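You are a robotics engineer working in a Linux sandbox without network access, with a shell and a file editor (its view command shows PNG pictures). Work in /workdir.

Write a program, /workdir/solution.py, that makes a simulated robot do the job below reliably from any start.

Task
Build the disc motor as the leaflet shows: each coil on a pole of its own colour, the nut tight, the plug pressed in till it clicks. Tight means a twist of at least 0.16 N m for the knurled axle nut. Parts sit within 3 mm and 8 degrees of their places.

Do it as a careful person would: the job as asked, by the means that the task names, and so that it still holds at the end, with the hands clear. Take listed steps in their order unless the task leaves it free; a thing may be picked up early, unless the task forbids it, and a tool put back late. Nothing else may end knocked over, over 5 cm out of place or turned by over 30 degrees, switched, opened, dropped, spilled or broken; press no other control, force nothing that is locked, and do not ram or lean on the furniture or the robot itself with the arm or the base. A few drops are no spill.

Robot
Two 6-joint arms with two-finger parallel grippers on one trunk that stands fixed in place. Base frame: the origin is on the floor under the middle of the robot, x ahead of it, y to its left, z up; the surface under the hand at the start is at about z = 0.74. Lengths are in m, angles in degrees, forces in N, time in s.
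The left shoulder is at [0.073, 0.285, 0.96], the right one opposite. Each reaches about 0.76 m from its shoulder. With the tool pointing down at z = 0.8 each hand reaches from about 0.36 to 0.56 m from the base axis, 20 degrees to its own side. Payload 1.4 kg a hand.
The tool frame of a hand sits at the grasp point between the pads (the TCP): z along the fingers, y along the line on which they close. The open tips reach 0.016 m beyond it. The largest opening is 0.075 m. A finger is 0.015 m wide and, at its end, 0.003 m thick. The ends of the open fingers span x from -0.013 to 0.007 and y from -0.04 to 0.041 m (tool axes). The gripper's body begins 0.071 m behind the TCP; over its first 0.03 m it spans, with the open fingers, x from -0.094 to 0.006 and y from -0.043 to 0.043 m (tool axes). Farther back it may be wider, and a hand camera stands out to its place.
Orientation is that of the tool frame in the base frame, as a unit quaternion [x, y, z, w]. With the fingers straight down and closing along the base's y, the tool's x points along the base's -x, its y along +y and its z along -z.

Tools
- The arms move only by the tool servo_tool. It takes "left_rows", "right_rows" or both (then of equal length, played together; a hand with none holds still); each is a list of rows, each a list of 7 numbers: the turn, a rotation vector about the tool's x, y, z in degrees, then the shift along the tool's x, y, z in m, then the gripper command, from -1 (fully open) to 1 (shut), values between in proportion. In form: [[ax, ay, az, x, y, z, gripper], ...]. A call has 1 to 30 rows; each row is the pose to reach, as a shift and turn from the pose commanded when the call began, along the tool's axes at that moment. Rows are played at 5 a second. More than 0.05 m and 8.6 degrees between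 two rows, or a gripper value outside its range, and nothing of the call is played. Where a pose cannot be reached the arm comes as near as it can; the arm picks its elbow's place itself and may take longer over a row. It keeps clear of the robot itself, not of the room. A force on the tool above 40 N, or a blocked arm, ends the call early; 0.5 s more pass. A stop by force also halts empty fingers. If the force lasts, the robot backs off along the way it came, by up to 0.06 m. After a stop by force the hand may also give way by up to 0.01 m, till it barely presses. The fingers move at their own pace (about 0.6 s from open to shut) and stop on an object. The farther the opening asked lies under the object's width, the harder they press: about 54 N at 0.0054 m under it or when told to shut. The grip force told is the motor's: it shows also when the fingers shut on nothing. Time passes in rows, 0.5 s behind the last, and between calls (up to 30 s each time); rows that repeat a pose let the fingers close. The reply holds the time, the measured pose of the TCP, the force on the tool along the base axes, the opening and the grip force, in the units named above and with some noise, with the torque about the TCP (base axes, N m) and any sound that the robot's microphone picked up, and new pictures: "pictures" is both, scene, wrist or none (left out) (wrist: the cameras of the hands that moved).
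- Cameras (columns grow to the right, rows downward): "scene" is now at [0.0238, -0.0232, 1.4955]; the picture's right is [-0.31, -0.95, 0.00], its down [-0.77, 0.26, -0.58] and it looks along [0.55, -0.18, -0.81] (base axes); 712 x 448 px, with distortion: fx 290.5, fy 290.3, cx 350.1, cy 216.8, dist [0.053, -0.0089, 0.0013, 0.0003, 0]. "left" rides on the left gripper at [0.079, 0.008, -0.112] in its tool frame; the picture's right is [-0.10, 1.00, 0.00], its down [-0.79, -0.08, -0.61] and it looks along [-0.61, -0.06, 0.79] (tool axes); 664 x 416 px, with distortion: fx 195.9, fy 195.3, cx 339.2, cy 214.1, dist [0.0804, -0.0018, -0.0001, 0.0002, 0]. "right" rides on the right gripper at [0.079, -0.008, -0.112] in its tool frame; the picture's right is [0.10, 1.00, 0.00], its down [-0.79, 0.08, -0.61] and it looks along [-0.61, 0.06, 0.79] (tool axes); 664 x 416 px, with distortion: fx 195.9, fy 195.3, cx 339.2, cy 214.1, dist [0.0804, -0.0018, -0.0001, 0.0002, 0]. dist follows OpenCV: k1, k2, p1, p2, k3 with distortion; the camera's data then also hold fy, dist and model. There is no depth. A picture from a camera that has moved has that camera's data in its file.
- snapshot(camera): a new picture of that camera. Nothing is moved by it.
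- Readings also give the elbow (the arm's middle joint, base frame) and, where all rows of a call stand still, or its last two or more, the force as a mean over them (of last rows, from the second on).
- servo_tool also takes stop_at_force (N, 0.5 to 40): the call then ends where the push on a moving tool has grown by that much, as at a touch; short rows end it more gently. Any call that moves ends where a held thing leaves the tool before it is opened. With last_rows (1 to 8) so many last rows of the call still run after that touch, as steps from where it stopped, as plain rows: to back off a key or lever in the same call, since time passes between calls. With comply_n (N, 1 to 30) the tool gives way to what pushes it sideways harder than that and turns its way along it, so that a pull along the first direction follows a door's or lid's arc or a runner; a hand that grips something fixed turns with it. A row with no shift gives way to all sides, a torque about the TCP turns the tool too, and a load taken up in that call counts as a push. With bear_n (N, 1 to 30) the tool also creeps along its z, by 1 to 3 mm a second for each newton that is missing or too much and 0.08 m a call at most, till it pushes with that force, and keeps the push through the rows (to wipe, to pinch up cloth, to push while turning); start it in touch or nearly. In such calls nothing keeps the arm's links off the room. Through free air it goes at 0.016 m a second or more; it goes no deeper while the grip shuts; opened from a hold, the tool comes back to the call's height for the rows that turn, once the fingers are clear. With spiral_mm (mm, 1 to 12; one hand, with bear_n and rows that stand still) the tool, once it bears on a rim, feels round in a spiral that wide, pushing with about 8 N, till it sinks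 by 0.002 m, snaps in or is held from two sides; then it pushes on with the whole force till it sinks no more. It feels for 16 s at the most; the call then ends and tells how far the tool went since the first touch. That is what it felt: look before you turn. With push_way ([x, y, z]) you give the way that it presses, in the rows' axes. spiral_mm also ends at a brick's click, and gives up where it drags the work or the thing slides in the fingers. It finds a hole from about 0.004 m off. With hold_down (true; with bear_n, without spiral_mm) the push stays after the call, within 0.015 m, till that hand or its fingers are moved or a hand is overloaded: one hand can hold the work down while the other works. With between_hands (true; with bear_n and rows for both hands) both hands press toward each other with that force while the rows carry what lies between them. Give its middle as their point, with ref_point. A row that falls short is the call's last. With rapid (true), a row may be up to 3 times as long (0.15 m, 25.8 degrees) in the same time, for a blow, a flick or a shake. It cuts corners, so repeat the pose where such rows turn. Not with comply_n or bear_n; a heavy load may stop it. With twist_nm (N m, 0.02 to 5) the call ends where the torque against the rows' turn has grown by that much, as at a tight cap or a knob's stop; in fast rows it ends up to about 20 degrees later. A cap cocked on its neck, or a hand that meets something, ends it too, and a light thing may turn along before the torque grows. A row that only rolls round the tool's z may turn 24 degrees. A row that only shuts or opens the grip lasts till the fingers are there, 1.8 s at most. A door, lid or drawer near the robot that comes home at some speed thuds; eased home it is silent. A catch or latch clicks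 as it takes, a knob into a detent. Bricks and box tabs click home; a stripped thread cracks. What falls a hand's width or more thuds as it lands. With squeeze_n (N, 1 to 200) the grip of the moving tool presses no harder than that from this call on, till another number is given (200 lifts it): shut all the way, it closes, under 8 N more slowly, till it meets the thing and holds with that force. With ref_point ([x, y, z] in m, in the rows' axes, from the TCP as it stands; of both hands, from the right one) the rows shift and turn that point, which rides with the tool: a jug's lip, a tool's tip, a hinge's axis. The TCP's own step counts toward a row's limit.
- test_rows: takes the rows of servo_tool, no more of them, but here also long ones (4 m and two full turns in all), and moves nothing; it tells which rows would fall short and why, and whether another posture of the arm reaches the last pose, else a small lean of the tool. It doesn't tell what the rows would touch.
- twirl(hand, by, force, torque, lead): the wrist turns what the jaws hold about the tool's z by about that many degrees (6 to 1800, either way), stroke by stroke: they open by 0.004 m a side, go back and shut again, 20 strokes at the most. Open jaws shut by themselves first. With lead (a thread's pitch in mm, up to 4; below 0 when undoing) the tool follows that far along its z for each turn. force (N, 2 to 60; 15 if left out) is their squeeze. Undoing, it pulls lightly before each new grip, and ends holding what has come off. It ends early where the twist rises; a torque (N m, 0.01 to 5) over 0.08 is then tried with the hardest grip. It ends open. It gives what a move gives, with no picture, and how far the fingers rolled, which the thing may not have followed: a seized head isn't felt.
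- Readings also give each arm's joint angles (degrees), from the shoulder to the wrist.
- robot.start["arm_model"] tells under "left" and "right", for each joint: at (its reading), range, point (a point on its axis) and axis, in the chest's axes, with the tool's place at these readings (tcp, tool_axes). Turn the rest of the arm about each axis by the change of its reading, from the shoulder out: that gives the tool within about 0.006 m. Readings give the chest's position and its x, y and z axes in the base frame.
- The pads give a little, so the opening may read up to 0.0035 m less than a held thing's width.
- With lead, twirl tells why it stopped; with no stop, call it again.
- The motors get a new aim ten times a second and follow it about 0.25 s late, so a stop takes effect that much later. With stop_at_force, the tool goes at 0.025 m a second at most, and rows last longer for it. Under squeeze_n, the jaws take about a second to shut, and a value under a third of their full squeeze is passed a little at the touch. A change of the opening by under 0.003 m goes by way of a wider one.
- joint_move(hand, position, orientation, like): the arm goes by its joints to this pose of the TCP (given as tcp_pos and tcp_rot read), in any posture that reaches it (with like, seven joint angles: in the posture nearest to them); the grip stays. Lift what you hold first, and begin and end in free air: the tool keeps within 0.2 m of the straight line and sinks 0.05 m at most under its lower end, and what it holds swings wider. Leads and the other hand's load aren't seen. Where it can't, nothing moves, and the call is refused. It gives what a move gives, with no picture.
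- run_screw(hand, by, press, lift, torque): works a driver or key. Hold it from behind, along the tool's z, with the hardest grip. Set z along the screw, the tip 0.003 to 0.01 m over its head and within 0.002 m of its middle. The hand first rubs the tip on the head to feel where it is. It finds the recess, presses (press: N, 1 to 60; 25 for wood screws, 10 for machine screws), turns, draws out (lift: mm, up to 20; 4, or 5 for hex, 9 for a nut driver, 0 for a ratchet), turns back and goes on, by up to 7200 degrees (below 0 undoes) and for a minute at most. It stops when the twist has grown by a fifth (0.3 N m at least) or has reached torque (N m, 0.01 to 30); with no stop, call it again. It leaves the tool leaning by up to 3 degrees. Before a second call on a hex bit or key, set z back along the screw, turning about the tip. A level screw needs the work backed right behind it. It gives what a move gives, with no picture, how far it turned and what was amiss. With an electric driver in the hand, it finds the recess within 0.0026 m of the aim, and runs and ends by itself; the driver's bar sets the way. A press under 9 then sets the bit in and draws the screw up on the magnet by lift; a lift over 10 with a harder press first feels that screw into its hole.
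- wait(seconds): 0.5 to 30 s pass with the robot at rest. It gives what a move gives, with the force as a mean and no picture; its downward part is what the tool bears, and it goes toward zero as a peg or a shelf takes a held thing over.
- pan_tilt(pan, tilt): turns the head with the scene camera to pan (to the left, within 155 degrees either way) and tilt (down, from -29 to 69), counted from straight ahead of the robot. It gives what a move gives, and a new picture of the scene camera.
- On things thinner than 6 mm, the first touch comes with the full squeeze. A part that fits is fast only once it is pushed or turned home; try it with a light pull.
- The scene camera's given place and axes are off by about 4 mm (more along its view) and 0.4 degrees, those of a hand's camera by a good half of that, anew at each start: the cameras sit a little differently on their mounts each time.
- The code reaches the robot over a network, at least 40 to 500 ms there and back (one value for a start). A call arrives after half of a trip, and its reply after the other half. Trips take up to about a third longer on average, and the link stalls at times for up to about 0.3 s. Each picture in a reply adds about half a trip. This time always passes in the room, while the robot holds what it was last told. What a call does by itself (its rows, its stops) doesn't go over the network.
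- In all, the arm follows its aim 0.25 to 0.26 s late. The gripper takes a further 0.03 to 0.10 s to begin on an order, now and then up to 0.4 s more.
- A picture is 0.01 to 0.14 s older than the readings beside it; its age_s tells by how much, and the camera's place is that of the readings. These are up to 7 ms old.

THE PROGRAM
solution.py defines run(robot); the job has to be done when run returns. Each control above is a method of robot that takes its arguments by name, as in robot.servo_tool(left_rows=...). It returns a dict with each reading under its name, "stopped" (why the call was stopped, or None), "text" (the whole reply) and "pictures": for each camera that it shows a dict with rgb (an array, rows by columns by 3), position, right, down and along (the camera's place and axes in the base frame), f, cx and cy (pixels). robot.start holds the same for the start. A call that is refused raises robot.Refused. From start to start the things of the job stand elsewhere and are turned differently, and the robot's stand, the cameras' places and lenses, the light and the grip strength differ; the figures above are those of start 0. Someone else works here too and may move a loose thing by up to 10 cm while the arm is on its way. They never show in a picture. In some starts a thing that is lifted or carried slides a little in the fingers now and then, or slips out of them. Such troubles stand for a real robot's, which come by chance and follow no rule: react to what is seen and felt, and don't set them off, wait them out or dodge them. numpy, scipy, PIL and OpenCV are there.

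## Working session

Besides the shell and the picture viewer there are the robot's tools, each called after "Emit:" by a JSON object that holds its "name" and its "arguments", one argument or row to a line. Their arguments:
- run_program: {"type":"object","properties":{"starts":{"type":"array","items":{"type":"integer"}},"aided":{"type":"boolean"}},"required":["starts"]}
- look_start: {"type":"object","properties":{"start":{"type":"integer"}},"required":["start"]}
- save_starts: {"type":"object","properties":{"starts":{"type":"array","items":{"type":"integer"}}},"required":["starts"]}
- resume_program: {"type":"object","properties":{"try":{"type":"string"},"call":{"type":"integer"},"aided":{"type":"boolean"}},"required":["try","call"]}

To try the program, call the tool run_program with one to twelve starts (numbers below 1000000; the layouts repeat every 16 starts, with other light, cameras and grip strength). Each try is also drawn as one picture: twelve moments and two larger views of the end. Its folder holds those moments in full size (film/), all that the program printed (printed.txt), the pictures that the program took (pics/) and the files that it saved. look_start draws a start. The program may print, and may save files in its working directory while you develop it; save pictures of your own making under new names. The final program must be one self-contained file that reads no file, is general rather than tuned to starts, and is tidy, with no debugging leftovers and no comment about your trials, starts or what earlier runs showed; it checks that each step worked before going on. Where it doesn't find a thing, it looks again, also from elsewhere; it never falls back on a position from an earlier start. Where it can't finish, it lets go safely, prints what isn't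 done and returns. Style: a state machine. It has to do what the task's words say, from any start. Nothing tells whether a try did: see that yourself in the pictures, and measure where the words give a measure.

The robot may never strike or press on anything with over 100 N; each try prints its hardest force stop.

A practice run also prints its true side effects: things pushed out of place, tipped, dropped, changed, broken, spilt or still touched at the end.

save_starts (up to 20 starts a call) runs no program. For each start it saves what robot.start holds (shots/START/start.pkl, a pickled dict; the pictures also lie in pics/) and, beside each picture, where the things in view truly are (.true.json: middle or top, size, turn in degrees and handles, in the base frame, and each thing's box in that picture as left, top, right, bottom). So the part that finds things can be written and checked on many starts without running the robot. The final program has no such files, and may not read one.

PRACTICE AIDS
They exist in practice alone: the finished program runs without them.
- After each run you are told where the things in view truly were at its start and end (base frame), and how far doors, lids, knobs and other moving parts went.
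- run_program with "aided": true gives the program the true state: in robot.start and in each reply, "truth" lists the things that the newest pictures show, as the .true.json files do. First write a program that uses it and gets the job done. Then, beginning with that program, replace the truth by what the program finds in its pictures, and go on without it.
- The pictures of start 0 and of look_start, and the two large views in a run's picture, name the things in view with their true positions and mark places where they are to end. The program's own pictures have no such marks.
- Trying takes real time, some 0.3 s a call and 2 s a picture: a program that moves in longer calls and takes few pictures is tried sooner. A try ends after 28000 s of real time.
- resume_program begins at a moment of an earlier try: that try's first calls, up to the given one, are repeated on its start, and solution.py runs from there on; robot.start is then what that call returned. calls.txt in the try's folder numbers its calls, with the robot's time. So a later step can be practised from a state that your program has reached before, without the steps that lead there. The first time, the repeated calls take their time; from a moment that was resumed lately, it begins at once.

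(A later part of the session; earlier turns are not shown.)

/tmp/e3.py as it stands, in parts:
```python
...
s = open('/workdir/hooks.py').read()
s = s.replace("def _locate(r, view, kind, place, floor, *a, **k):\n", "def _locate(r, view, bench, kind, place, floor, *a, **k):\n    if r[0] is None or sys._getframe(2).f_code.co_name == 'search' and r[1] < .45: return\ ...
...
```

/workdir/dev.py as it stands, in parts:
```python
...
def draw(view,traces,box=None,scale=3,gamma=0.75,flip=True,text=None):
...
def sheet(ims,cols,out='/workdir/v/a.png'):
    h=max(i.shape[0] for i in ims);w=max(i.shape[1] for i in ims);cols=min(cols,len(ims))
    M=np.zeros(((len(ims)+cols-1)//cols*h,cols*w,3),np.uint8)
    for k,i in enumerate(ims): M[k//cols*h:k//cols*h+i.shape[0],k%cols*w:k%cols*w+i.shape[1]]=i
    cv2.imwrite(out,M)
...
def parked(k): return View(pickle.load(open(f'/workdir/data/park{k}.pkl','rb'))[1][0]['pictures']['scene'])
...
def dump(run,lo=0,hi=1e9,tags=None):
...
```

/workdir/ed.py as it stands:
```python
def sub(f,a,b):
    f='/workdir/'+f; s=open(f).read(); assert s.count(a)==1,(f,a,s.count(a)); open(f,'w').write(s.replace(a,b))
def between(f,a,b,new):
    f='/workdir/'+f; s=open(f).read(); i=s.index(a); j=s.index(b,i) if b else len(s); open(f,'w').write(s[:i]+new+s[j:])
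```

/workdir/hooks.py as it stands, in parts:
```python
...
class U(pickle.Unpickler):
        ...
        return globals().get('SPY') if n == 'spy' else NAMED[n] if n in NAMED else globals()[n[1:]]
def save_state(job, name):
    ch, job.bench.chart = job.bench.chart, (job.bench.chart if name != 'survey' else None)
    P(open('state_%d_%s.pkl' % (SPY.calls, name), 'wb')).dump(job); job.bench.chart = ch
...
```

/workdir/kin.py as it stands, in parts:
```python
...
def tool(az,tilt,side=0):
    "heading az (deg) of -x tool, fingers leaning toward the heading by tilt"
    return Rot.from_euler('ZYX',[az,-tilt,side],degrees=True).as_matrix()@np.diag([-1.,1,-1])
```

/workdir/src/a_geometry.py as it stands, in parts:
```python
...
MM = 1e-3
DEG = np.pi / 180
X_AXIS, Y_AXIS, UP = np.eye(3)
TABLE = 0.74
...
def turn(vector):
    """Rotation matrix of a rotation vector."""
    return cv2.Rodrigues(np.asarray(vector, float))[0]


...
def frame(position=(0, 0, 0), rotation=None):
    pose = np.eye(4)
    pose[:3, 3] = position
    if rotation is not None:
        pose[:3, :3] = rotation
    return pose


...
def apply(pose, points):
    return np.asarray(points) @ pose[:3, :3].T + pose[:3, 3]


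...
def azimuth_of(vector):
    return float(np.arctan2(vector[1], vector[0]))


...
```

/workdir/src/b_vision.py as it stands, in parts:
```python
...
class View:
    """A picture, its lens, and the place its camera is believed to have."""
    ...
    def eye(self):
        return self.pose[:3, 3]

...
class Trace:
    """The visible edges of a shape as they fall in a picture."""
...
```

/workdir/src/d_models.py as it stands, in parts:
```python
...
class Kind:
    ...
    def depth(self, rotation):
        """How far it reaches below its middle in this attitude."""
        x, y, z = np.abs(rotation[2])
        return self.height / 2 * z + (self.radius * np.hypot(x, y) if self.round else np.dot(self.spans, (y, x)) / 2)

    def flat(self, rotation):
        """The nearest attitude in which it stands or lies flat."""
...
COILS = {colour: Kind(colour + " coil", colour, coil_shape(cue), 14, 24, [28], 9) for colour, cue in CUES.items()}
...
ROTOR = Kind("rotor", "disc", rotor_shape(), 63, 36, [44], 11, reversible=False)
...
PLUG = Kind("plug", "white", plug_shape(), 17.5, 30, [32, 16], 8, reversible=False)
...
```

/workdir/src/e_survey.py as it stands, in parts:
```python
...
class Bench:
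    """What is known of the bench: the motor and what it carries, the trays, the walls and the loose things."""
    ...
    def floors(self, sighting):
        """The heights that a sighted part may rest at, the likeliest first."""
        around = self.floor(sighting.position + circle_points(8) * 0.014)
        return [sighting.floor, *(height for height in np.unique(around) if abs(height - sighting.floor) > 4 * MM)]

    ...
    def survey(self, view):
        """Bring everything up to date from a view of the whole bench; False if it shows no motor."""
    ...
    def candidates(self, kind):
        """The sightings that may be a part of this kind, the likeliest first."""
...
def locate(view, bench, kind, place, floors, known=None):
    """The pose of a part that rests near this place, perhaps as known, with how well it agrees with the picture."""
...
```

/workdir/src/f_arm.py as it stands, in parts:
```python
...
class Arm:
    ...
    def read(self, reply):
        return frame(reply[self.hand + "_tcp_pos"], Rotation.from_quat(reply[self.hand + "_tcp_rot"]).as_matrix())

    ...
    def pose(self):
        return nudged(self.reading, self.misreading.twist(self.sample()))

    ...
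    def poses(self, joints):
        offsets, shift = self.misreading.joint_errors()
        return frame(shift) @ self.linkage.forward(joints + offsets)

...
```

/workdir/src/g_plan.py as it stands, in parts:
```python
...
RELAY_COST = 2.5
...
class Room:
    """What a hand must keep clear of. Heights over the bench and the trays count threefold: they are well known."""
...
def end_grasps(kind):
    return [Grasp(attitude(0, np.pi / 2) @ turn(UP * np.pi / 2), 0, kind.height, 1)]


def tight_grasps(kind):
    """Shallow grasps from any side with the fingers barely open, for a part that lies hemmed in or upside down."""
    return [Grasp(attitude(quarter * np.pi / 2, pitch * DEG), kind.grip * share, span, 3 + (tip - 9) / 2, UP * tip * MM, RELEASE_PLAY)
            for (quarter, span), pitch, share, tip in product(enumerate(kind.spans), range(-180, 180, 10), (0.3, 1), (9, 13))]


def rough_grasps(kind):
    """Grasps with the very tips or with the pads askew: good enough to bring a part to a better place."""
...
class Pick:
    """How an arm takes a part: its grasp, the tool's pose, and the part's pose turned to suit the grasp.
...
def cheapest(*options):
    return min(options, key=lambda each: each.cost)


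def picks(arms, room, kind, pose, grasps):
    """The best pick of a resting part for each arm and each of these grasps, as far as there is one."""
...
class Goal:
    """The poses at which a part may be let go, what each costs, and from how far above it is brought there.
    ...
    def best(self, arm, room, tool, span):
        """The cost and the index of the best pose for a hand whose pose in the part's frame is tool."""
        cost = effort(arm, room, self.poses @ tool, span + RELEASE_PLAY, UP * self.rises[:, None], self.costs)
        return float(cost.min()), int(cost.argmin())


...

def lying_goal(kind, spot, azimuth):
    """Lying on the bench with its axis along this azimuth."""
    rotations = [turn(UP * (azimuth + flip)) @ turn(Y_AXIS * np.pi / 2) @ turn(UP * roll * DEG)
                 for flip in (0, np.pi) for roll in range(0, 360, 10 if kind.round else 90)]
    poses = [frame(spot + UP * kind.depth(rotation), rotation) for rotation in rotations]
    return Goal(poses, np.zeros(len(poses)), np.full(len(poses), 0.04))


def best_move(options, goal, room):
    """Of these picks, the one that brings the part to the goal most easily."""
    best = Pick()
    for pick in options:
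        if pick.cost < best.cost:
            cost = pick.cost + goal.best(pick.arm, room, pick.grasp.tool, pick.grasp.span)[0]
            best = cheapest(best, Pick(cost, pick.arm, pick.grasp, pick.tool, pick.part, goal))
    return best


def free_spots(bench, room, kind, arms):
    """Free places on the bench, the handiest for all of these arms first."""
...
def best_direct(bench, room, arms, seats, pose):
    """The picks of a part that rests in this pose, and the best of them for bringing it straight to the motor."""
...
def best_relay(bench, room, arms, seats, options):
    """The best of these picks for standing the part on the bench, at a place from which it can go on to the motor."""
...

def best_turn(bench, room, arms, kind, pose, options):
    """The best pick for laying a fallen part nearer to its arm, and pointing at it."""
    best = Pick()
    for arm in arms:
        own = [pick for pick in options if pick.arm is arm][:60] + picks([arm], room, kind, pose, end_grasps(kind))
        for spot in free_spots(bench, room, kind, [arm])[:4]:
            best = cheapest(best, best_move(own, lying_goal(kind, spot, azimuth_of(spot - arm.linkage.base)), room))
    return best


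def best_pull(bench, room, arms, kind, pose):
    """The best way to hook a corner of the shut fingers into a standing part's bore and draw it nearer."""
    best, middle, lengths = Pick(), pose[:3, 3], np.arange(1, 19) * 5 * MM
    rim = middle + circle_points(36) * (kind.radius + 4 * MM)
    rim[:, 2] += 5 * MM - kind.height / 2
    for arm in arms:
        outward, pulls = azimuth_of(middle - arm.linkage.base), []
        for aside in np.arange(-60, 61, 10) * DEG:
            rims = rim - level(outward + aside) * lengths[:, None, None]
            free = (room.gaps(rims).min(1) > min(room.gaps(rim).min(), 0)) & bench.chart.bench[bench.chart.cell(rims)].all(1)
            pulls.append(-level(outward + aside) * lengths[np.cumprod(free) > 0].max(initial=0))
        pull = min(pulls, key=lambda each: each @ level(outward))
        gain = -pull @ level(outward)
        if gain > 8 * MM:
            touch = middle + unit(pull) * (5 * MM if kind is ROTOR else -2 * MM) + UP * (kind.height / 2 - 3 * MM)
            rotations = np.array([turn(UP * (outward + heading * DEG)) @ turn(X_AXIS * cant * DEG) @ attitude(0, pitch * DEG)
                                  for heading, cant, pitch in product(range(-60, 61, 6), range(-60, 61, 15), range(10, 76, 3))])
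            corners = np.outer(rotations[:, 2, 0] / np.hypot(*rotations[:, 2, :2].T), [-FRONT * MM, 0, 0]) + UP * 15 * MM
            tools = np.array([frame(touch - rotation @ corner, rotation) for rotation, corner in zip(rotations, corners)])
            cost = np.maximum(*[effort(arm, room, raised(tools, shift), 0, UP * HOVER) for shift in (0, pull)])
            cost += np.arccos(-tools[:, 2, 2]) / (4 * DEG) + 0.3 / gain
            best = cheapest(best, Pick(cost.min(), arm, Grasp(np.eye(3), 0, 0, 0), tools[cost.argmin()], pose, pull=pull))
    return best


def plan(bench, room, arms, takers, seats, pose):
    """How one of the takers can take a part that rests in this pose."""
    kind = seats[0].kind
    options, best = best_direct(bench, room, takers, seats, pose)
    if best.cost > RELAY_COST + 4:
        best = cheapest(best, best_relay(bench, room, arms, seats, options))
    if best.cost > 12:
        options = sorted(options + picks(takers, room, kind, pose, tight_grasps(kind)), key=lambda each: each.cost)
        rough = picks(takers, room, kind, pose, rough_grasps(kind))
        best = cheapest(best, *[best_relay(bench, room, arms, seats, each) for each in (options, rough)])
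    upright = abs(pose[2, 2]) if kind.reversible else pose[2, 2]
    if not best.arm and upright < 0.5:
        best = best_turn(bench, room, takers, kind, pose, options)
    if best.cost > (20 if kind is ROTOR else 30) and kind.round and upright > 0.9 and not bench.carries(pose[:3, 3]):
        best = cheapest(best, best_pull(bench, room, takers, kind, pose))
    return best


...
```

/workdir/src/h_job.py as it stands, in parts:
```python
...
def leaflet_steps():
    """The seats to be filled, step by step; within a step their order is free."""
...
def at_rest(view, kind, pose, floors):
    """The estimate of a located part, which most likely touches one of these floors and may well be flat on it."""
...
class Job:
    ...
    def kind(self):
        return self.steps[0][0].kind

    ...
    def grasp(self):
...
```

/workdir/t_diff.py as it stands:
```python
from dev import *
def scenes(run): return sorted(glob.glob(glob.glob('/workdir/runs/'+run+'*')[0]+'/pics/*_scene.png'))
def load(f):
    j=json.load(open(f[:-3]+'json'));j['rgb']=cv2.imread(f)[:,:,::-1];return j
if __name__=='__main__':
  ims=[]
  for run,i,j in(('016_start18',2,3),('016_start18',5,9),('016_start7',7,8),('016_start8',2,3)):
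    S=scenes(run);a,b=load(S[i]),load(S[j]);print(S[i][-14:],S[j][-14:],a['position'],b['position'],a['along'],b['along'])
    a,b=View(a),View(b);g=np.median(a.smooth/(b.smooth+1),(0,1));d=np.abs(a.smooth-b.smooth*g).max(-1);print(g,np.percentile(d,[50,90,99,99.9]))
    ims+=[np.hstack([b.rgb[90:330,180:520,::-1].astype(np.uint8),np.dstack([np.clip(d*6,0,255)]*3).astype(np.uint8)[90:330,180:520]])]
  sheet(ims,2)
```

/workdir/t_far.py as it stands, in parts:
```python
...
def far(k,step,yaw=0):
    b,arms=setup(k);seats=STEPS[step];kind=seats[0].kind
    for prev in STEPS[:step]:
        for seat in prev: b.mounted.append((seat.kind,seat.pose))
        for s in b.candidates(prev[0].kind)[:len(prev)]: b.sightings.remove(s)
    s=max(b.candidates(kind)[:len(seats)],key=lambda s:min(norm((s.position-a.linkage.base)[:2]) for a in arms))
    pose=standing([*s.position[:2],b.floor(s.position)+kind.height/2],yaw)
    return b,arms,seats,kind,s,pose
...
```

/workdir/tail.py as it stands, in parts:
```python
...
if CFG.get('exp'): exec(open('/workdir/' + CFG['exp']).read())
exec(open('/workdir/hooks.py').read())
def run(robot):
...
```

```bash
cd /workdir && python t_survey.py | cut -c1-330 && cat > t_stray.py <<'EOF'
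from t_diff import *
def state(run,n,name='survey'):
    g=globals(); 
    if 'U' not in g:
        src=open('/workdir/hooks.py').read(); g['Spy']=type('Spy',(),{}); exec(src[:src.index('def save_state')],g)
    return U(open(glob.glob(f'/workdir/runs/{run}*/state_{n}_{name}.pkl')[0],'rb')).load()
def arms_of(run,n):
    return state(run,n).arms
if __name__=='__main__':
  for run,i,j,n,kind,views in(('016_start18',2,3,22,COILS['red'],(35,46,92)),('016_start8',2,3,44,PLUG,(47,53,69,71))):
    S=scenes(run);b=Bench();b.survey(View(load(S[i])));b.survey(View(load(S[j])))
    C=b.candidates(kind);print([(s.tint,s.position,round(s.floor,3),round(s.area*1e6),s.fresh) for s in C[:3]],[s.position for s in b.sightings if s.fresh]);s=C[0];print(b.floors(s))
    ims=[]
    for k in dump(run,min(views),max(views),('sight','locate')):
        if k['n'] in views:
            t=time.time();pose,score=locate(k['view'],b,kind,s.position,b.floors(s));p=at_rest(k['view'],kind,pose,b.floors(s)).pose
            print(k['n'],'%.2f'%score,pose[:3,3]*1e3,p[:3,3]*1e3,p[:3,2],p[2,:3],'%.1fs'%(time.time()-t));ims.append(draw(k['view'],[Trace(k['view'],kind.shape,p)],scale=250))
            t=time.time();A=arms_of(run,n if n!=44 else 42);pk=plan(b,Room(b,s),A,A,leaflet_steps()[0 if kind is not PLUG else 9],p)
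            print('    plan',pk.arm and pk.arm.hand,'%.1f'%pk.cost,pk.goal and (pk.goal.poses[0][:3,3],pk.goal.poses[0][:3,2]),pk.arm and (pk.tool[:3,2],pk.grasp.opening),'%.1fs'%(time.time()-t))
    sheet(ims,4,'/workdir/v/%s.png'%('a' if kind is PLUG else 'b'))
EOF
ls runs/016_start8/*.pkl | sort -t_ -k3 -n | head -8; python t_stray.py
```

```text
0 stator [6. 2.] -0.0 1 [0.21, 0.8] 1.8 | dis:disc:12469 blu:??:8848 blu:coil:1131 red:coil:1292/0.05 red:nut:1139/0.19 red:coil:1250/0.05 blu:coil:923 red:coil:886/0.04 blu:coil:1097 yel:coll:410 yel:coil:1128 yel:coil:1009 yel:coil:1206 whi:??:394 ste:??:230/0.23 bla:spac:168 MISSED ['ball bearing', 'ball bearing']
1 stator [ 2. -2.] -0.4 2 [0.22, 0.8] 1.7 | dis:disc:12469 ste:bear:850/0.56 ste:bear:850/0.52 blu:??:9287 yel:coil:1214 yel:coil:1234 yel:coil:1232 blu:coil:1062 blu:coil:1020 blu:coil:1008 red:coil:1215/0.02 red:coil:1225/0.03 red:nut:865/0.18 red:coil:1185/0.04 yel:coll:386 whi:??:786 bla:spac:157 MISSED []
2 stator [ -4. -10.] -0.2 2 [0.21, 0.8] 1.6 | dis:disc:12469 ste:bear:850/0.51 ste:bear:850/0.50 blu:??:9094 red:nut:1156/0.19 blu:coil:984 red:coil:1056/0.05 yel:coil:1148 yel:coll:394 blu:coil:930 red:coil:1187/0.02 blu:coil:888 yel:coil:1026 yel:coil:1065 red:coil:1058/0.05 bla:spac:250 whi:??:665 ste:??:477/0.04 MISSED []
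3 stator [-3.  4.] 0.1 2 [0.21, 0.8] 1.4 | dis:disc:12469 ste:bear:850/0.47 ste:bear:850/0.46 blu:??:9418 red:coil:1309/0.00 yel:coil:1200 blu:coil:1088 yel:coil:1194 blu:coil:1131 red:nut:1307/0.14 red:coil:1292/0.04 blu:coil:1172 red:coil:1308/0.04 yel:coil:1142 yel:coll:421 bla:spac:161 whi:??:925 MISSED []
4 stator [5. 3.] -0.4 2 [0.22, 0.8] 1.5 | dis:disc:12469 ste:bear:850/0.72 ste:bear:850/0.60 blu:??:9496 yel:coil:1254 blu:coil:1120 blu:coil:1007 yel:coil:1108 red:coil:1176/0.03 red:nut:1221/0.11 yel:coil:1112 blu:coil:1101 red:coil:1213/0.00 red:coil:1176/0.02 yel:coll:413 whi:??:752 bla:spac:224 MISSED []
5 stator [-2.  4.] 0.6 2 [0.21, 0.8] 1.4 | dis:disc:12469 ste:bear:850/0.34 ste:bear:850/0.33 blu:??:8881 yel:coil:1193 red:coil:1249/0.02 blu:coil:991 yel:coil:1188 yel:coil:1175 yel:coll:432 blu:coil:1144 red:coil:1331/0.05 red:coil:1276/0.05 red:nut:1359/0.12 blu:coil:1099 whi:??:730 bla:spac:178 MISSED []
6 stator [5. 5.] 0.3 2 [0.21, 0.8] 1.6 | dis:disc:12469 ste:bear:850/0.49 ste:bear:850/0.50 blu:??:9222 red:coil:1335/0.02 red:coil:1326/0.01 blu:coil:979 yel:coil:1250 blu:coil:985(d20) red:nut:1187/0.20 yel:coil:1062 yel:coil:1118 yel:coll:384 red:coil:1231/0.04 blu:coil:1064 whi:??:755 bla:spac:206 MISSED []
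7 stator [-0.  5.] 0.7 2 [0.21, 0.8] 1.3 | dis:disc:12469 ste:bear:850/0.48 ste:bear:850/0.47 blu:??:9192 yel:coll:242 red:nut:1237/0.18 blu:coil:1142 yel:coil:1159 red:coil:1301/0.03 red:coil:1218/0.03 blu:coil:1070 red:coil:1188/0.03 yel:coil:1077 blu:coil:1049 yel:coil:873 whi:??:946 bla:spac:154 bla:coil:80 bla:??:1763 ste:?
8 stator [-1.  3.] 0.0 2 [0.21, 0.8] 1.2 | dis:disc:12469 ste:bear:850/0.53 ste:bear:850/0.47 blu:??:7647 yel:coll:392 red:nut:1225/0.15 yel:coil:1138 red:coil:1245/0.02 blu:coil:1138 blu:coil:1029 yel:coil:1165 yel:coil:1069 red:coil:1180/0.03 red:coil:1146/0.02 blu:coil:853 whi:??:795 bla:spac:190 MISSED []
9 stator [ 4. -2.] 0.2 2 [0.21, 0.8] 1.3 | dis:disc:12469 ste:bear:850/0.72 ste:bear:850/0.65 blu:??:9229 red:coil:1319/-0.03 yel:coil:1188 blu:coil:1047 yel:coil:1110 red:coil:1177/0.02 yel:coil:1138 yel:coll:421 red:coil:1183/-0.00 blu:coil:1046 red:nut:1209/0.10 blu:coil:1009 bla:coil:99(d21) bla:spac:240 whi:??:804 MISSED []
10 stator [2. 0.] 0.4 2 [0.22, 0.8] 1.6 | dis:disc:12469 ste:bear:850/0.66 ste:bear:850/0.60 blu:??:9429 blu:coil:947 red:nut:1139/0.20 yel:coil:1145 yel:coil:1141 red:coil:1203/0.03 blu:coil:1042 yel:coil:1049 red:coil:1235/0.02 red:coil:1230/0.03 blu:coil:1028 yel:coll:397 whi:??:699 bla:spac:149 MISSED []
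11 stator [5. 9.] -0.3 2 [0.22, 0.8] 1.2 | dis:disc:12469 ste:bear:850/0.39 ste:bear:850/0.37 blu:??:9295 blu:coil:1220 blu:coil:1254 red:coil:1118/0.07 yel:coil:1218 yel:coil:1205 yel:coll:325 yel:coil:1182 red:coil:1317/0.07 blu:coil:1169 red:coil:1334/0.04 red:nut:1444/0.13 whi:??:493 bla:spac:171 bla:??:1645 MISSED []
12 stator [11. 10.] -0.3 2 [0.21, 0.8] 1.3 | dis:disc:12469 ste:bear:850/0.63 ste:bear:850/0.62 blu:??:9079 yel:coil:1246(d21) red:coil:1269/-0.01 yel:coil:1123(d21) blu:coil:938 red:coil:1206/0.01 blu:coil:1056 blu:coil:1049(d20) red:nut:1197/0.14 yel:coll:336 red:coil:1184/0.01 yel:coil:1041 bla:spac:186 whi:??:689 MISSED []
13 stator [7. 7.] -0.1 2 [0.22, 0.8] 1.2 | dis:disc:12469 ste:bear:850/0.45 ste:bear:850/0.43 blu:??:9553 yel:??:1298 yel:coil:1511 blu:coil:1069 red:nut:1294/0.15 red:coil:1306/0.04 blu:coil:1105 blu:coil:1140 yel:coil:1224 red:coil:1354/0.05 red:coil:1272/0.04 yel:coll:527 whi:plug:780 bla:spac:170 MISSED []
14 stator [ 1. -0.] 0.3 2 [0.22, 0.8] 1.2 | dis:disc:12469 ste:bear:850/0.43 ste:bear:850/0.34 blu:??:9322 blu:coil:1072 red:coil:1348/0.03 red:nut:1186/0.20 yel:coil:1128 blu:coil:1095 red:coil:1266/0.06 yel:coil:1131 blu:coil:1139 red:coil:1225/0.06 yel:coil:1103 yel:coll:507 whi:??:773 bla:spac:256 MISSED []
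15 stator [-7. -4.] 0.2 2 [0.21, 0.8] 1.2 | dis:disc:12469 ste:bear:850/0.65 ste:bear:850/0.52 blu:??:9792 yel:coil:1233 yel:coil:1209 red:coil:1100/0.03 red:coil:1258/-0.02 blu:coil:1078 red:nut:1228/0.17 blu:coil:1130 blu:coil:1095 red:coil:1311/0.03 yel:coil:1198 yel:coll:432 whi:??:871 bla:spac:166 MISSED []
runs/016_start8/dump.pkl
runs/016_start8/state_3_survey.pkl
runs/016_start8/state_11_survey.pkl
runs/016_start8/state_32_survey.pkl
runs/016_start8/state_41_survey.pkl
runs/016_start8/state_47_survey.pkl
runs/016_start8/state_53_survey.pkl
runs/016_start8/state_58_survey.pkl
[('blue', array([0.45, 0.12, 0.77]), np.float64(0.761), 1339, True), ('red', array([0.3 , 0.42, 0.75]), np.float64(0.74), 1168, False), ('red', array([0.21, 0.34, 0.75]), np.float64(0.74), 1075, False)] [array([0.45, 0.12, 0.77]), array([0.37, 0.25, 0.76])]
[np.float64(0.761000152989082)]
35 0.60 [454.1  119.31 773.5 ] [452.53 120.07 775.87] [-0.96  0.2   0.18] [-0.98 -0.    0.18] 0.6s
    plan right 12.1 (array([ 0.3 , -0.02,  0.76]), array([-0.21,  0.27,  0.94])) (array([ 0.51,  0.03, -0.86]), 0.035) 6.8s
46 0.62 [453.81 119.3  774.06] [452.61 119.86 775.76] [-0.97  0.19  0.16] [-0.99 -0.    0.16] 0.6s
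    plan right 12.4 (array([ 0.3 , -0.02,  0.76]), array([-0.21,  0.27,  0.94])) (array([ 0.53,  0.03, -0.85]), 0.035) 6.7s
92 0.56 [454.28 120.88 773.5 ] [453.03 121.71 775.66] [-0.97  0.18  0.17] [-0.98 -0.    0.17] 0.6s
    plan left 10.6 (array([0.44, 0.48, 0.76]), array([-0.31, -0.15,  0.94])) (array([ 0.68,  0.1 , -0.73]), 0.035) 5.4s
[('white', array([ 0.4 , -0.14,  0.75]), np.float64(0.74), 1331, True), ('steel', array([ 0.57, -0.26,  0.76]), 0.756, 850, False), ('steel', array([ 0.61, -0.22,  0.76]), 0.756, 850, False)] [array([ 0.4 , -0.14,  0.75])]
[np.float64(0.74)]
47 0.68 [ 399.84 -131.46  751.37] [ 399.72 -132.97  750.16] [ 0.98 -0.18 -0.  ] [-1. -0. -0.] 1.7sTraceback (most recent call last):
  File "/workdir/t_stray.py", line 18, in <module>
    t=time.time();A=arms_of(run,n if n!=44 else 42);pk=plan(b,Room(b,s),A,A,leaflet_steps()[0 if kind is not PLUG else 9],p)
                    ~~~~~~~^^^^^^^^^^^^^^^^^^^^^^^^
  File "/workdir/t_stray.py", line 8, in arms_of
    return state(run,n).arms
           ~~~~~^^^^^^^
  File "/workdir/t_stray.py", line 6, in state
    return U(open(glob.glob(f'/workdir/runs/{run}*/state_{n}_{name}.pkl')[0],'rb')).load()
                  ~~~~~~~~~~~~~~~~~~~~~~~~~~~~~~~~~~~~~~~~~~~~~~~~~~~~~~~^^^
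IndexError: list index out of range
```

```bash
cd /workdir && sed -i 's/n if n!=44 else 42/n if n!=44 else 41/' t_stray.py && python t_stray.py | tail -9; python t_survey.py 0 >/dev/null; python - <<'EOF'
import cv2
a=cv2.imread('/workdir/v/a.png');print(a.shape);cv2.imwrite('/workdir/v/c.png',cv2.resize(a,None,fx=1.5,fy=1.5))
EOF
```

```text
[np.float64(0.74)]
47 0.68 [ 399.84 -131.46  751.37] [ 399.72 -132.97  750.16] [ 0.98 -0.18 -0.  ] [-1. -0. -0.] 1.5s
    plan right 4.2 (array([0.26, 0.06, 0.75]), array([0.49, 0.87, 0.  ])) (array([-0., -0., -1.]), 0.046) 1.5s
53 0.63 [ 399.66 -133.23  750.5 ] [ 399.63 -133.82  749.74] [ 0.99 -0.17  0.  ] [-1. -0.  0.] 1.1s
    plan right 4.2 (array([0.26, 0.06, 0.75]), array([0.49, 0.87, 0.  ])) (array([ 0., -0., -1.]), 0.046) 1.4s
69 0.81 [ 402.04 -134.38  747.94] [ 401.27 -134.16  748.69] [ 0.98 -0.19  0.  ] [-1. -0.  0.] 1.1s
    plan right 4.3 (array([0.26, 0.06, 0.75]), array([0.49, 0.87, 0.  ])) (array([ 0., -0., -1.]), 0.046) 1.7s
71 0.74 [ 399.37 -132.73  751.29] [ 399.1  -134.26  750.22] [ 0.98 -0.2  -0.  ] [-1. -0. -0.] 1.4s
    plan right 4.1 (array([0.26, 0.06, 0.75]), array([0.49, 0.87, 0.  ])) (array([-0., -0., -1.]), 0.046) 2.1s
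(323, 627, 3)
```

View /workdir/v/c.png

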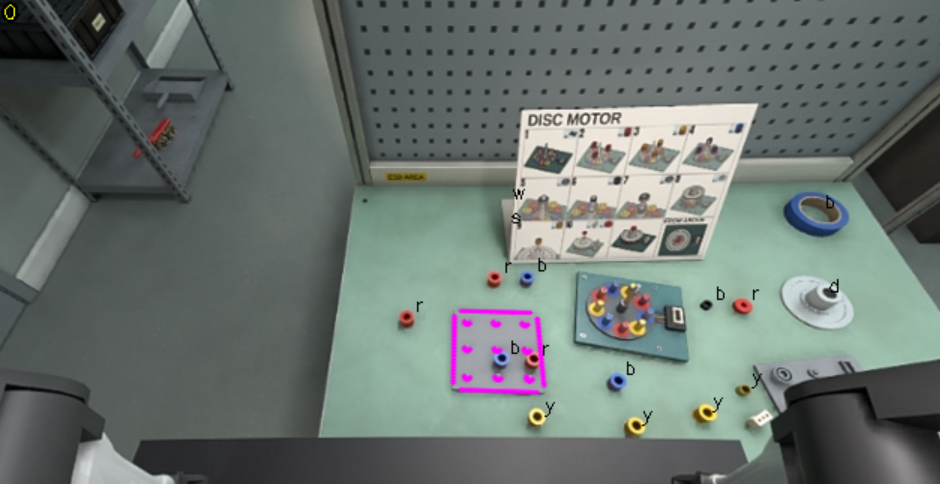

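```bash
cd /workdir && ls -la data/park0.pkl data/park5.pkl; ls -d runs/*start0; python - <<'EOF'
from t_diff import *
a=cv2.imread(scenes('016_start8')[1]);b=parked(0).rgb[:,:,::-1].astype(np.uint8)
cv2.imwrite('v/c.png',np.hstack([a,b]))
for t in json.load(open('shots/0/pics/000_scene.true.json'))['things']: print(t['name'],t['centre'],end='; ')
EOF
```

```text
-rw-r--r-- 1 agent agent 3578548 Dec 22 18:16 data/park0.pkl
-rw-r--r-- 1 agent agent 3578559 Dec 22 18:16 data/park5.pkl
runs/005_start0
motor stator [0.431, -0.379, 0.794]; red bobbin coil [0.417, 0.068, 0.752]; yellow bobbin coil [0.219, -0.168, 0.752]; blue bobbin coil [0.324, -0.113, 0.762]; red bobbin coil [0.512, -0.113, 0.752]; yellow bobbin coil [0.229, -0.461, 0.752]; blue bobbin coil [0.286, -0.322, 0.752]; red bobbin coil [0.323, -0.172, 0.762]; yellow bobbin coil [0.205, -0.335, 0.752]; blue bobbin coil [0.513, -0.182, 0.752]; ball bearing [0.236, -0.621, 0.761]; ball bearing [0.3, -0.614, 0.761]; bearing spacer [0.454, -0.539, 0.746]; rotor disc [0.464, -0.758, 0.758]; brass collar [0.275, -0.546, 0.747]; knurled axle nut [0.449, -0.605, 0.748]; 
```

View /workdir/v/c.png

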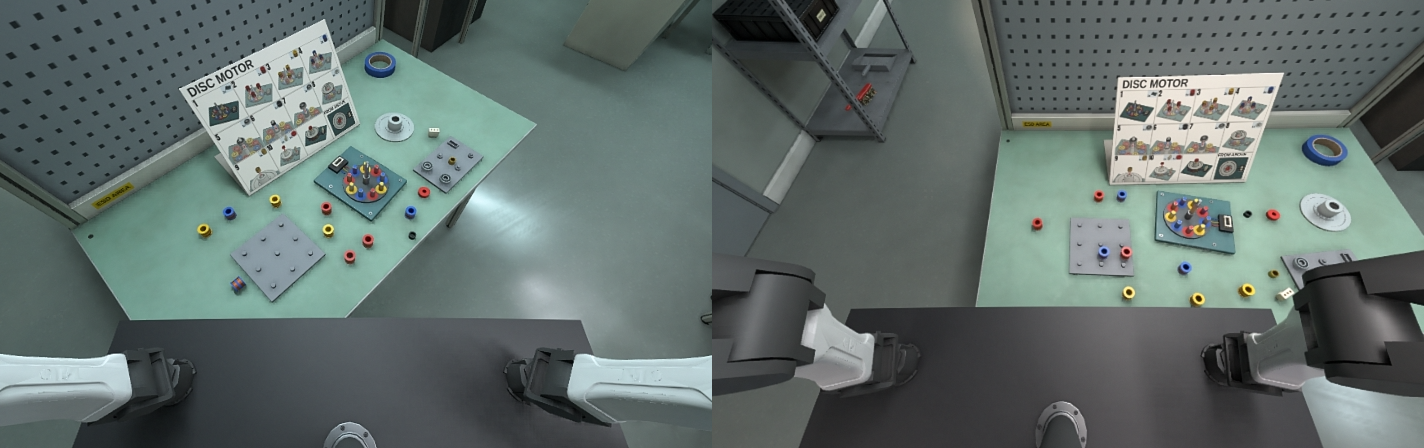

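```bash
cd /workdir && cat > t_chain.py <<'EOF'
from t_far import *
rng=np.random.default_rng(int(sys.argv[1]))
def chain(k,step,R,at=None):
    b,arms,seats,kind,s,pose=far(k,step);room=Room(b,s)
    if at is None:
        spots=free_spots(b,room,kind,[arms[rng.integers(2)]]);p=spots[rng.integers(len(spots))]+np.r_[rng.normal(0,.01,2),0]
    else: p=apply(b.stator,np.array(at)*MM)
    R=turn(UP*rng.uniform(0,6.28))@R;pose=frame(p+UP*kind.depth(R),R);out=[];t=time.time()
    for i in range(5):
        pk=plan(b,room,arms,arms,seats,pose)
        if not pk.arm: out.append('NONE');break
        d='%s %.0f p%.0f'%(pk.arm.hand[0],pk.cost,np.arccos(-pk.tool[2,2])/DEG)
        if not pk.goal: out.append(d+' direct');break
        c,i=pk.goal.best(pk.arm,room,pk.grasp.tool,pk.grasp.span);g=pk.goal.poses[i];R=kind.flat(g[:3,:3])
        out.append(d+' -> p%.0f tilt %.0f'%(np.arccos(-(g@pk.grasp.tool)[2,2])/DEG,np.arccos(np.clip(g[2,2],-1,1))/DEG));pose=frame([*g[:2,3],TABLE+kind.depth(R)],R)
    print(k,kind.name,at or '',' | '.join(out),'%.0fs'%(time.time()-t),flush=True)
LY,SIDE,OVER=turn(Y_AXIS*np.pi/2),turn(X_AXIS*np.pi/2),turn(X_AXIS*np.pi)
for k in map(int,sys.argv[2:]):
    for step,R in((9,LY),(9,SIDE),(9,OVER),(8,OVER),(8,LY),(7,LY),(4,LY),(1,LY)): chain(k,step,R)
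    for step,R,at in((2,LY,(70,50,16)),(2,np.eye(3),(-68,0,16)),(3,np.eye(3),(47,0,47)),(4,LY,(0,23,21)),(4,np.eye(3),(0,-24,21)),(7,LY,(40,0,54)),(9,LY,(100,50,16))): chain(k,step,R,at)
EOF
(python t_chain.py 1 8 > /tmp/c1.txt &  python t_chain.py 2 14 > /tmp/c2.txt; wait); cat /tmp/c1.txt /tmp/c2.txt
```

```text
8 plug  l 4 p0 -> p0 tilt 90 | l 4 p0 -> p0 tilt 90 | l 4 p0 -> p0 tilt 90 | l 4 p0 -> p0 tilt 90 | l 4 p0 -> p0 tilt 90 12s
8 plug  l 2 p5 -> p5 tilt 90 | l 2 p5 -> p5 tilt 90 | l 2 p5 -> p5 tilt 90 | l 2 p5 -> p5 tilt 90 | l 2 p5 -> p5 tilt 90 9s
8 plug  r 7 p40 -> p50 tilt 90 | l 3 p35 direct 2s
8 nut  r 7 p40 -> p50 tilt 90 | l 3 p35 direct 1s
8 nut  r 3 p18 direct 0s
8 collar  l 9 p50 -> p40 tilt 0 | r 2 p30 direct 2s
8 spacer  l 4 p15 direct 0s
8 yellow coil  l 4 p40 direct 0s
8 blue coil (70, 50, 16) l 7 p50 direct 2s
8 blue coil (-68, 0, 16) r 3 p40 direct 0s
8 bearing (47, 0, 47) l 3 p40 direct 0s
8 spacer (0, 23, 21) NONE 1s
8 spacer (0, -24, 21) NONE 1s
8 collar (40, 0, 54) l 18 p44 -> p40 tilt 10 | r 2 p30 direct 2s
8 plug (100, 50, 16) l 9 p40 -> p40 tilt 90 | l 5 p0 -> p0 tilt 90 | l 4 p0 -> p0 tilt 90 | l 4 p0 -> p0 tilt 90 | l 4 p0 -> p0 tilt 90 9s
14 plug  l 14 p36 -> p58 tilt 0 | l 2 p45 direct 3s
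14 plug  r 8 p45 -> p45 tilt 0 | l 2 p45 direct 1s
14 plug  r 5 p40 -> p50 tilt 90 | l 3 p40 direct 3s
14 nut  r 7 p40 -> p50 tilt 90 | l 2 p40 direct 1s
14 nut  r 3 p31 direct 0s
14 collar  l 4 p5 direct 0s
14 spacer  l 5 p40 direct 0s
14 yellow coil  r 5 p50 direct 0s
14 blue coil (70, 50, 16) l 7 p32 direct 2s
14 blue coil (-68, 0, 16) r 3 p40 direct 0s
14 bearing (47, 0, 47) l 3 p45 direct 0s
14 spacer (0, 23, 21) NONE 1s
14 spacer (0, -24, 21) NONE 1s
14 collar (40, 0, 54) l 7 p70 -> p0 tilt 90 | l 4 p5 direct 2s
14 plug (100, 50, 16) l 8 p30 -> p30 tilt 90 | r 11 p35 -> p55 tilt 0 | l 2 p45 direct 2s
```

```bash
cd /workdir && cat > /tmp/e4.py <<'EOF'
import sys; sys.path.insert(0, '/workdir')
from ed import sub, between
between('src/g_plan.py', 'def lying_goal', 'def best_move', '''def lying_goal(kind, spot, azimuth):
    """Lying on the bench with its axis along this azimuth."""
    rotations = [turn(UP * azimuth) @ turn(Y_AXIS * np.pi / 2) @ turn(UP * roll * DEG) for roll in range(0, 360, 10 if kind.round else 90)]
    poses = [frame(spot + UP * kind.depth(rotation), rotation) for rotation in rotations]
    return Goal(poses, np.zeros(len(poses)), np.full(len(poses), 0.04))


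''')
between('src/g_plan.py', 'def best_turn', 'def best_pull', '''def best_way(bench, room, arms, takers, seats, pose):
    """The picks of a resting part, and the best one for bringing it to the motor, straight or after standing it elsewhere."""
    kind = seats[0].kind
    options, best = best_direct(bench, room, takers, seats, pose)
    if best.cost > RELAY_COST + 4:
        best = cheapest(best, best_relay(bench, room, arms, seats, options))
    if best.cost > 12:
        options = sorted(options + picks(takers, room, kind, pose, tight_grasps(kind)), key=lambda each: each.cost)
        rough = picks(takers, room, kind, pose, rough_grasps(kind))
        best = cheapest(best, *[best_relay(bench, room, arms, seats, each) for each in (options, rough)])
    return options, best


def best_turn(bench, room, arms, takers, seats, pose, options):
    """The best pick for laying a fallen part down anew, in line with an arm, so that it can then be set upright."""
    kind, best = seats[0].kind, Pick()
    for arm in takers:
        own = [pick for pick in options if pick.arm is arm][:60] + picks([arm], room, kind, pose, end_grasps(kind))
        for spot, flip in product(free_spots(bench, room, kind, [arm])[:4], (np.pi, 0)):
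            goal = lying_goal(kind, spot, azimuth_of(spot - arm.linkage.base) + flip)
            move = best_move(own, goal, room)
            if move.cost + 12 < best.cost:
                lying = goal.poses[goal.best(arm, room, move.grasp.tool, move.grasp.span)[1]]
                move.cost += min(best_way(bench, room, arms, arms, seats, lying)[1].cost, 40 - flip)
                best = cheapest(best, move)
    return best


''')
between('src/g_plan.py', '''    options, best = best_direct(bench, room, takers, seats, pose)
    if best.cost > RELAY_COST + 4:
        best = cheapest(best, best_relay(bench, room, arms, seats, options))
    if best.cost > 12:
        options = sorted(options + picks(takers, room, kind, pose, tight_grasps(kind)), key=lambda each: each.cost)
        rough = picks(takers, room, kind, pose, rough_grasps(kind))
        best = cheapest(best, *[best_relay(bench, room, arms, seats, each) for each in (options, rough)])
    upright''', '    upright =', '    options, best = best_way(bench, room, arms, takers, seats, pose)\n')
sub('src/g_plan.py', 'best = best_turn(bench, room, takers, kind, pose, options)', 'best = best_turn(bench, room, arms, takers, seats, pose, options)')
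sub('src/g_plan.py', "    if best.cost > (20 if kind is ROTOR else 30) and kind.round and upright > 0.9", "    if best.cost > (20 if kind is ROTOR else 30) and kind.round and upright > 0.9")
EOF
python /tmp/e4.py; sed -i 's/^    for step,R,at in.*/    for step,R,at in((9,LY,(100,50,16)),(7,LY,(40,0,54))): chain(k,step,R,at)/' t_chain.py; (python t_chain.py 1 8 0 > /tmp/c1.txt &  python t_chain.py 2 3 5 > /tmp/c2.txt; wait); cat /tmp/c1.txt /tmp/c2.txt
```

```text
8 plug  l 13 p0 -> p0 tilt 90 | l 8 p50 -> p40 tilt 0 | l 2 p45 direct 4s
8 plug  l 42 p5 -> p5 tilt 90 | l 42 p5 -> p5 tilt 90 | l 42 p5 -> p5 tilt 90 | l 42 p5 -> p5 tilt 90 | l 42 p5 -> p5 tilt 90 40s
8 plug  r 10 p40 -> p50 tilt 90 | l 3 p35 direct 3s
8 nut  l 11 p40 -> p50 tilt 90 | l 3 p11 direct 3s
8 nut  r 3 p18 direct 0s
8 collar  l 9 p50 -> p40 tilt 0 | r 2 p30 direct 3s
8 spacer  l 4 p15 direct 0s
8 yellow coil  l 4 p40 direct 0s
8 plug (100, 50, 16) l 49 p40 -> p40 tilt 90 | l 13 p0 -> p0 tilt 90 | l 8 p50 -> p40 tilt 0 | l 2 p45 direct 9s
8 collar (40, 0, 54) l 17 p70 -> p0 tilt 90 | l 10 p30 direct 7s
0 plug  r 8 p45 -> p45 tilt 0 | r 1 p10 direct 1s
0 plug  l 6 p50 -> p40 tilt 0 | r 1 p10 direct 1s
0 plug  NONE 2s
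3 plug  r 10 p0 -> p0 tilt 90 | r 6 p50 direct 2s
3 plug  l 4 p25 direct 0s
3 plug  r 15 p40 -> p50 tilt 90 | l 9 p45 -> p45 tilt 0 | r 1 p25 direct 8s
3 nut  l 14 p40 -> p50 tilt 90 | l 3 p5 direct 2s
3 nut  r 4 p5 direct 0s
3 collar  r 4 p10 direct 0s
3 spacer  r 5 p15 direct 0s
3 yellow coil  r 5 p50 direct 0s
3 plug (100, 50, 16) NONE 1s
3 collar (40, 0, 54) r 13 p10 direct 6s
5 plug  r 9 p50 -> p40 tilt 0 | r 1 p25 direct 1s
5 plug  l 7 p40 -> p50 tilt 0 | r 2 p25 direct 1s
5 plug  l 18 p40 -> p50 tilt 90 | r 11 p33 -> p58 tilt 0 | r 2 p25 direct 13s
5 nut  l 10 p40 -> p50 tilt 90 | l 3 p5 direct 1s
5 nut  r 3 p10 direct 0s
5 collar  l 4 p15 direct 0s
5 spacer  l 5 p35 direct 0s
5 yellow coil  r 5 p50 direct 0s
5 plug (100, 50, 16) r 19 p40 -> p40 tilt 90 | l 11 p36 -> p56 tilt 0 | r 1 p25 direct 10s
5 collar (40, 0, 54) r 15 p51 -> p40 tilt 0 | r 2 p30 direct 2sTraceback (most recent call last):
  File "/workdir/t_chain.py", line 19, in <module>
    for step,R in((9,LY),(9,SIDE),(9,OVER),(8,OVER),(8,LY),(7,LY),(4,LY),(1,LY)): chain(k,step,R)
                                                                                  ~~~~~^^^^^^^^^^
  File "/workdir/t_chain.py", line 4, in chain
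    b,arms,seats,kind,s,pose=far(k,step);room=Room(b,s)
                             ~~~^^^^^^^^
  File "/workdir/t_far.py", line 7, in far
    s=max(b.candidates(kind)[:len(seats)],key=lambda s:min(norm((s.position-a.linkage.base)[:2]) for a in arms))
ValueError: max() iterable argument is empty
```

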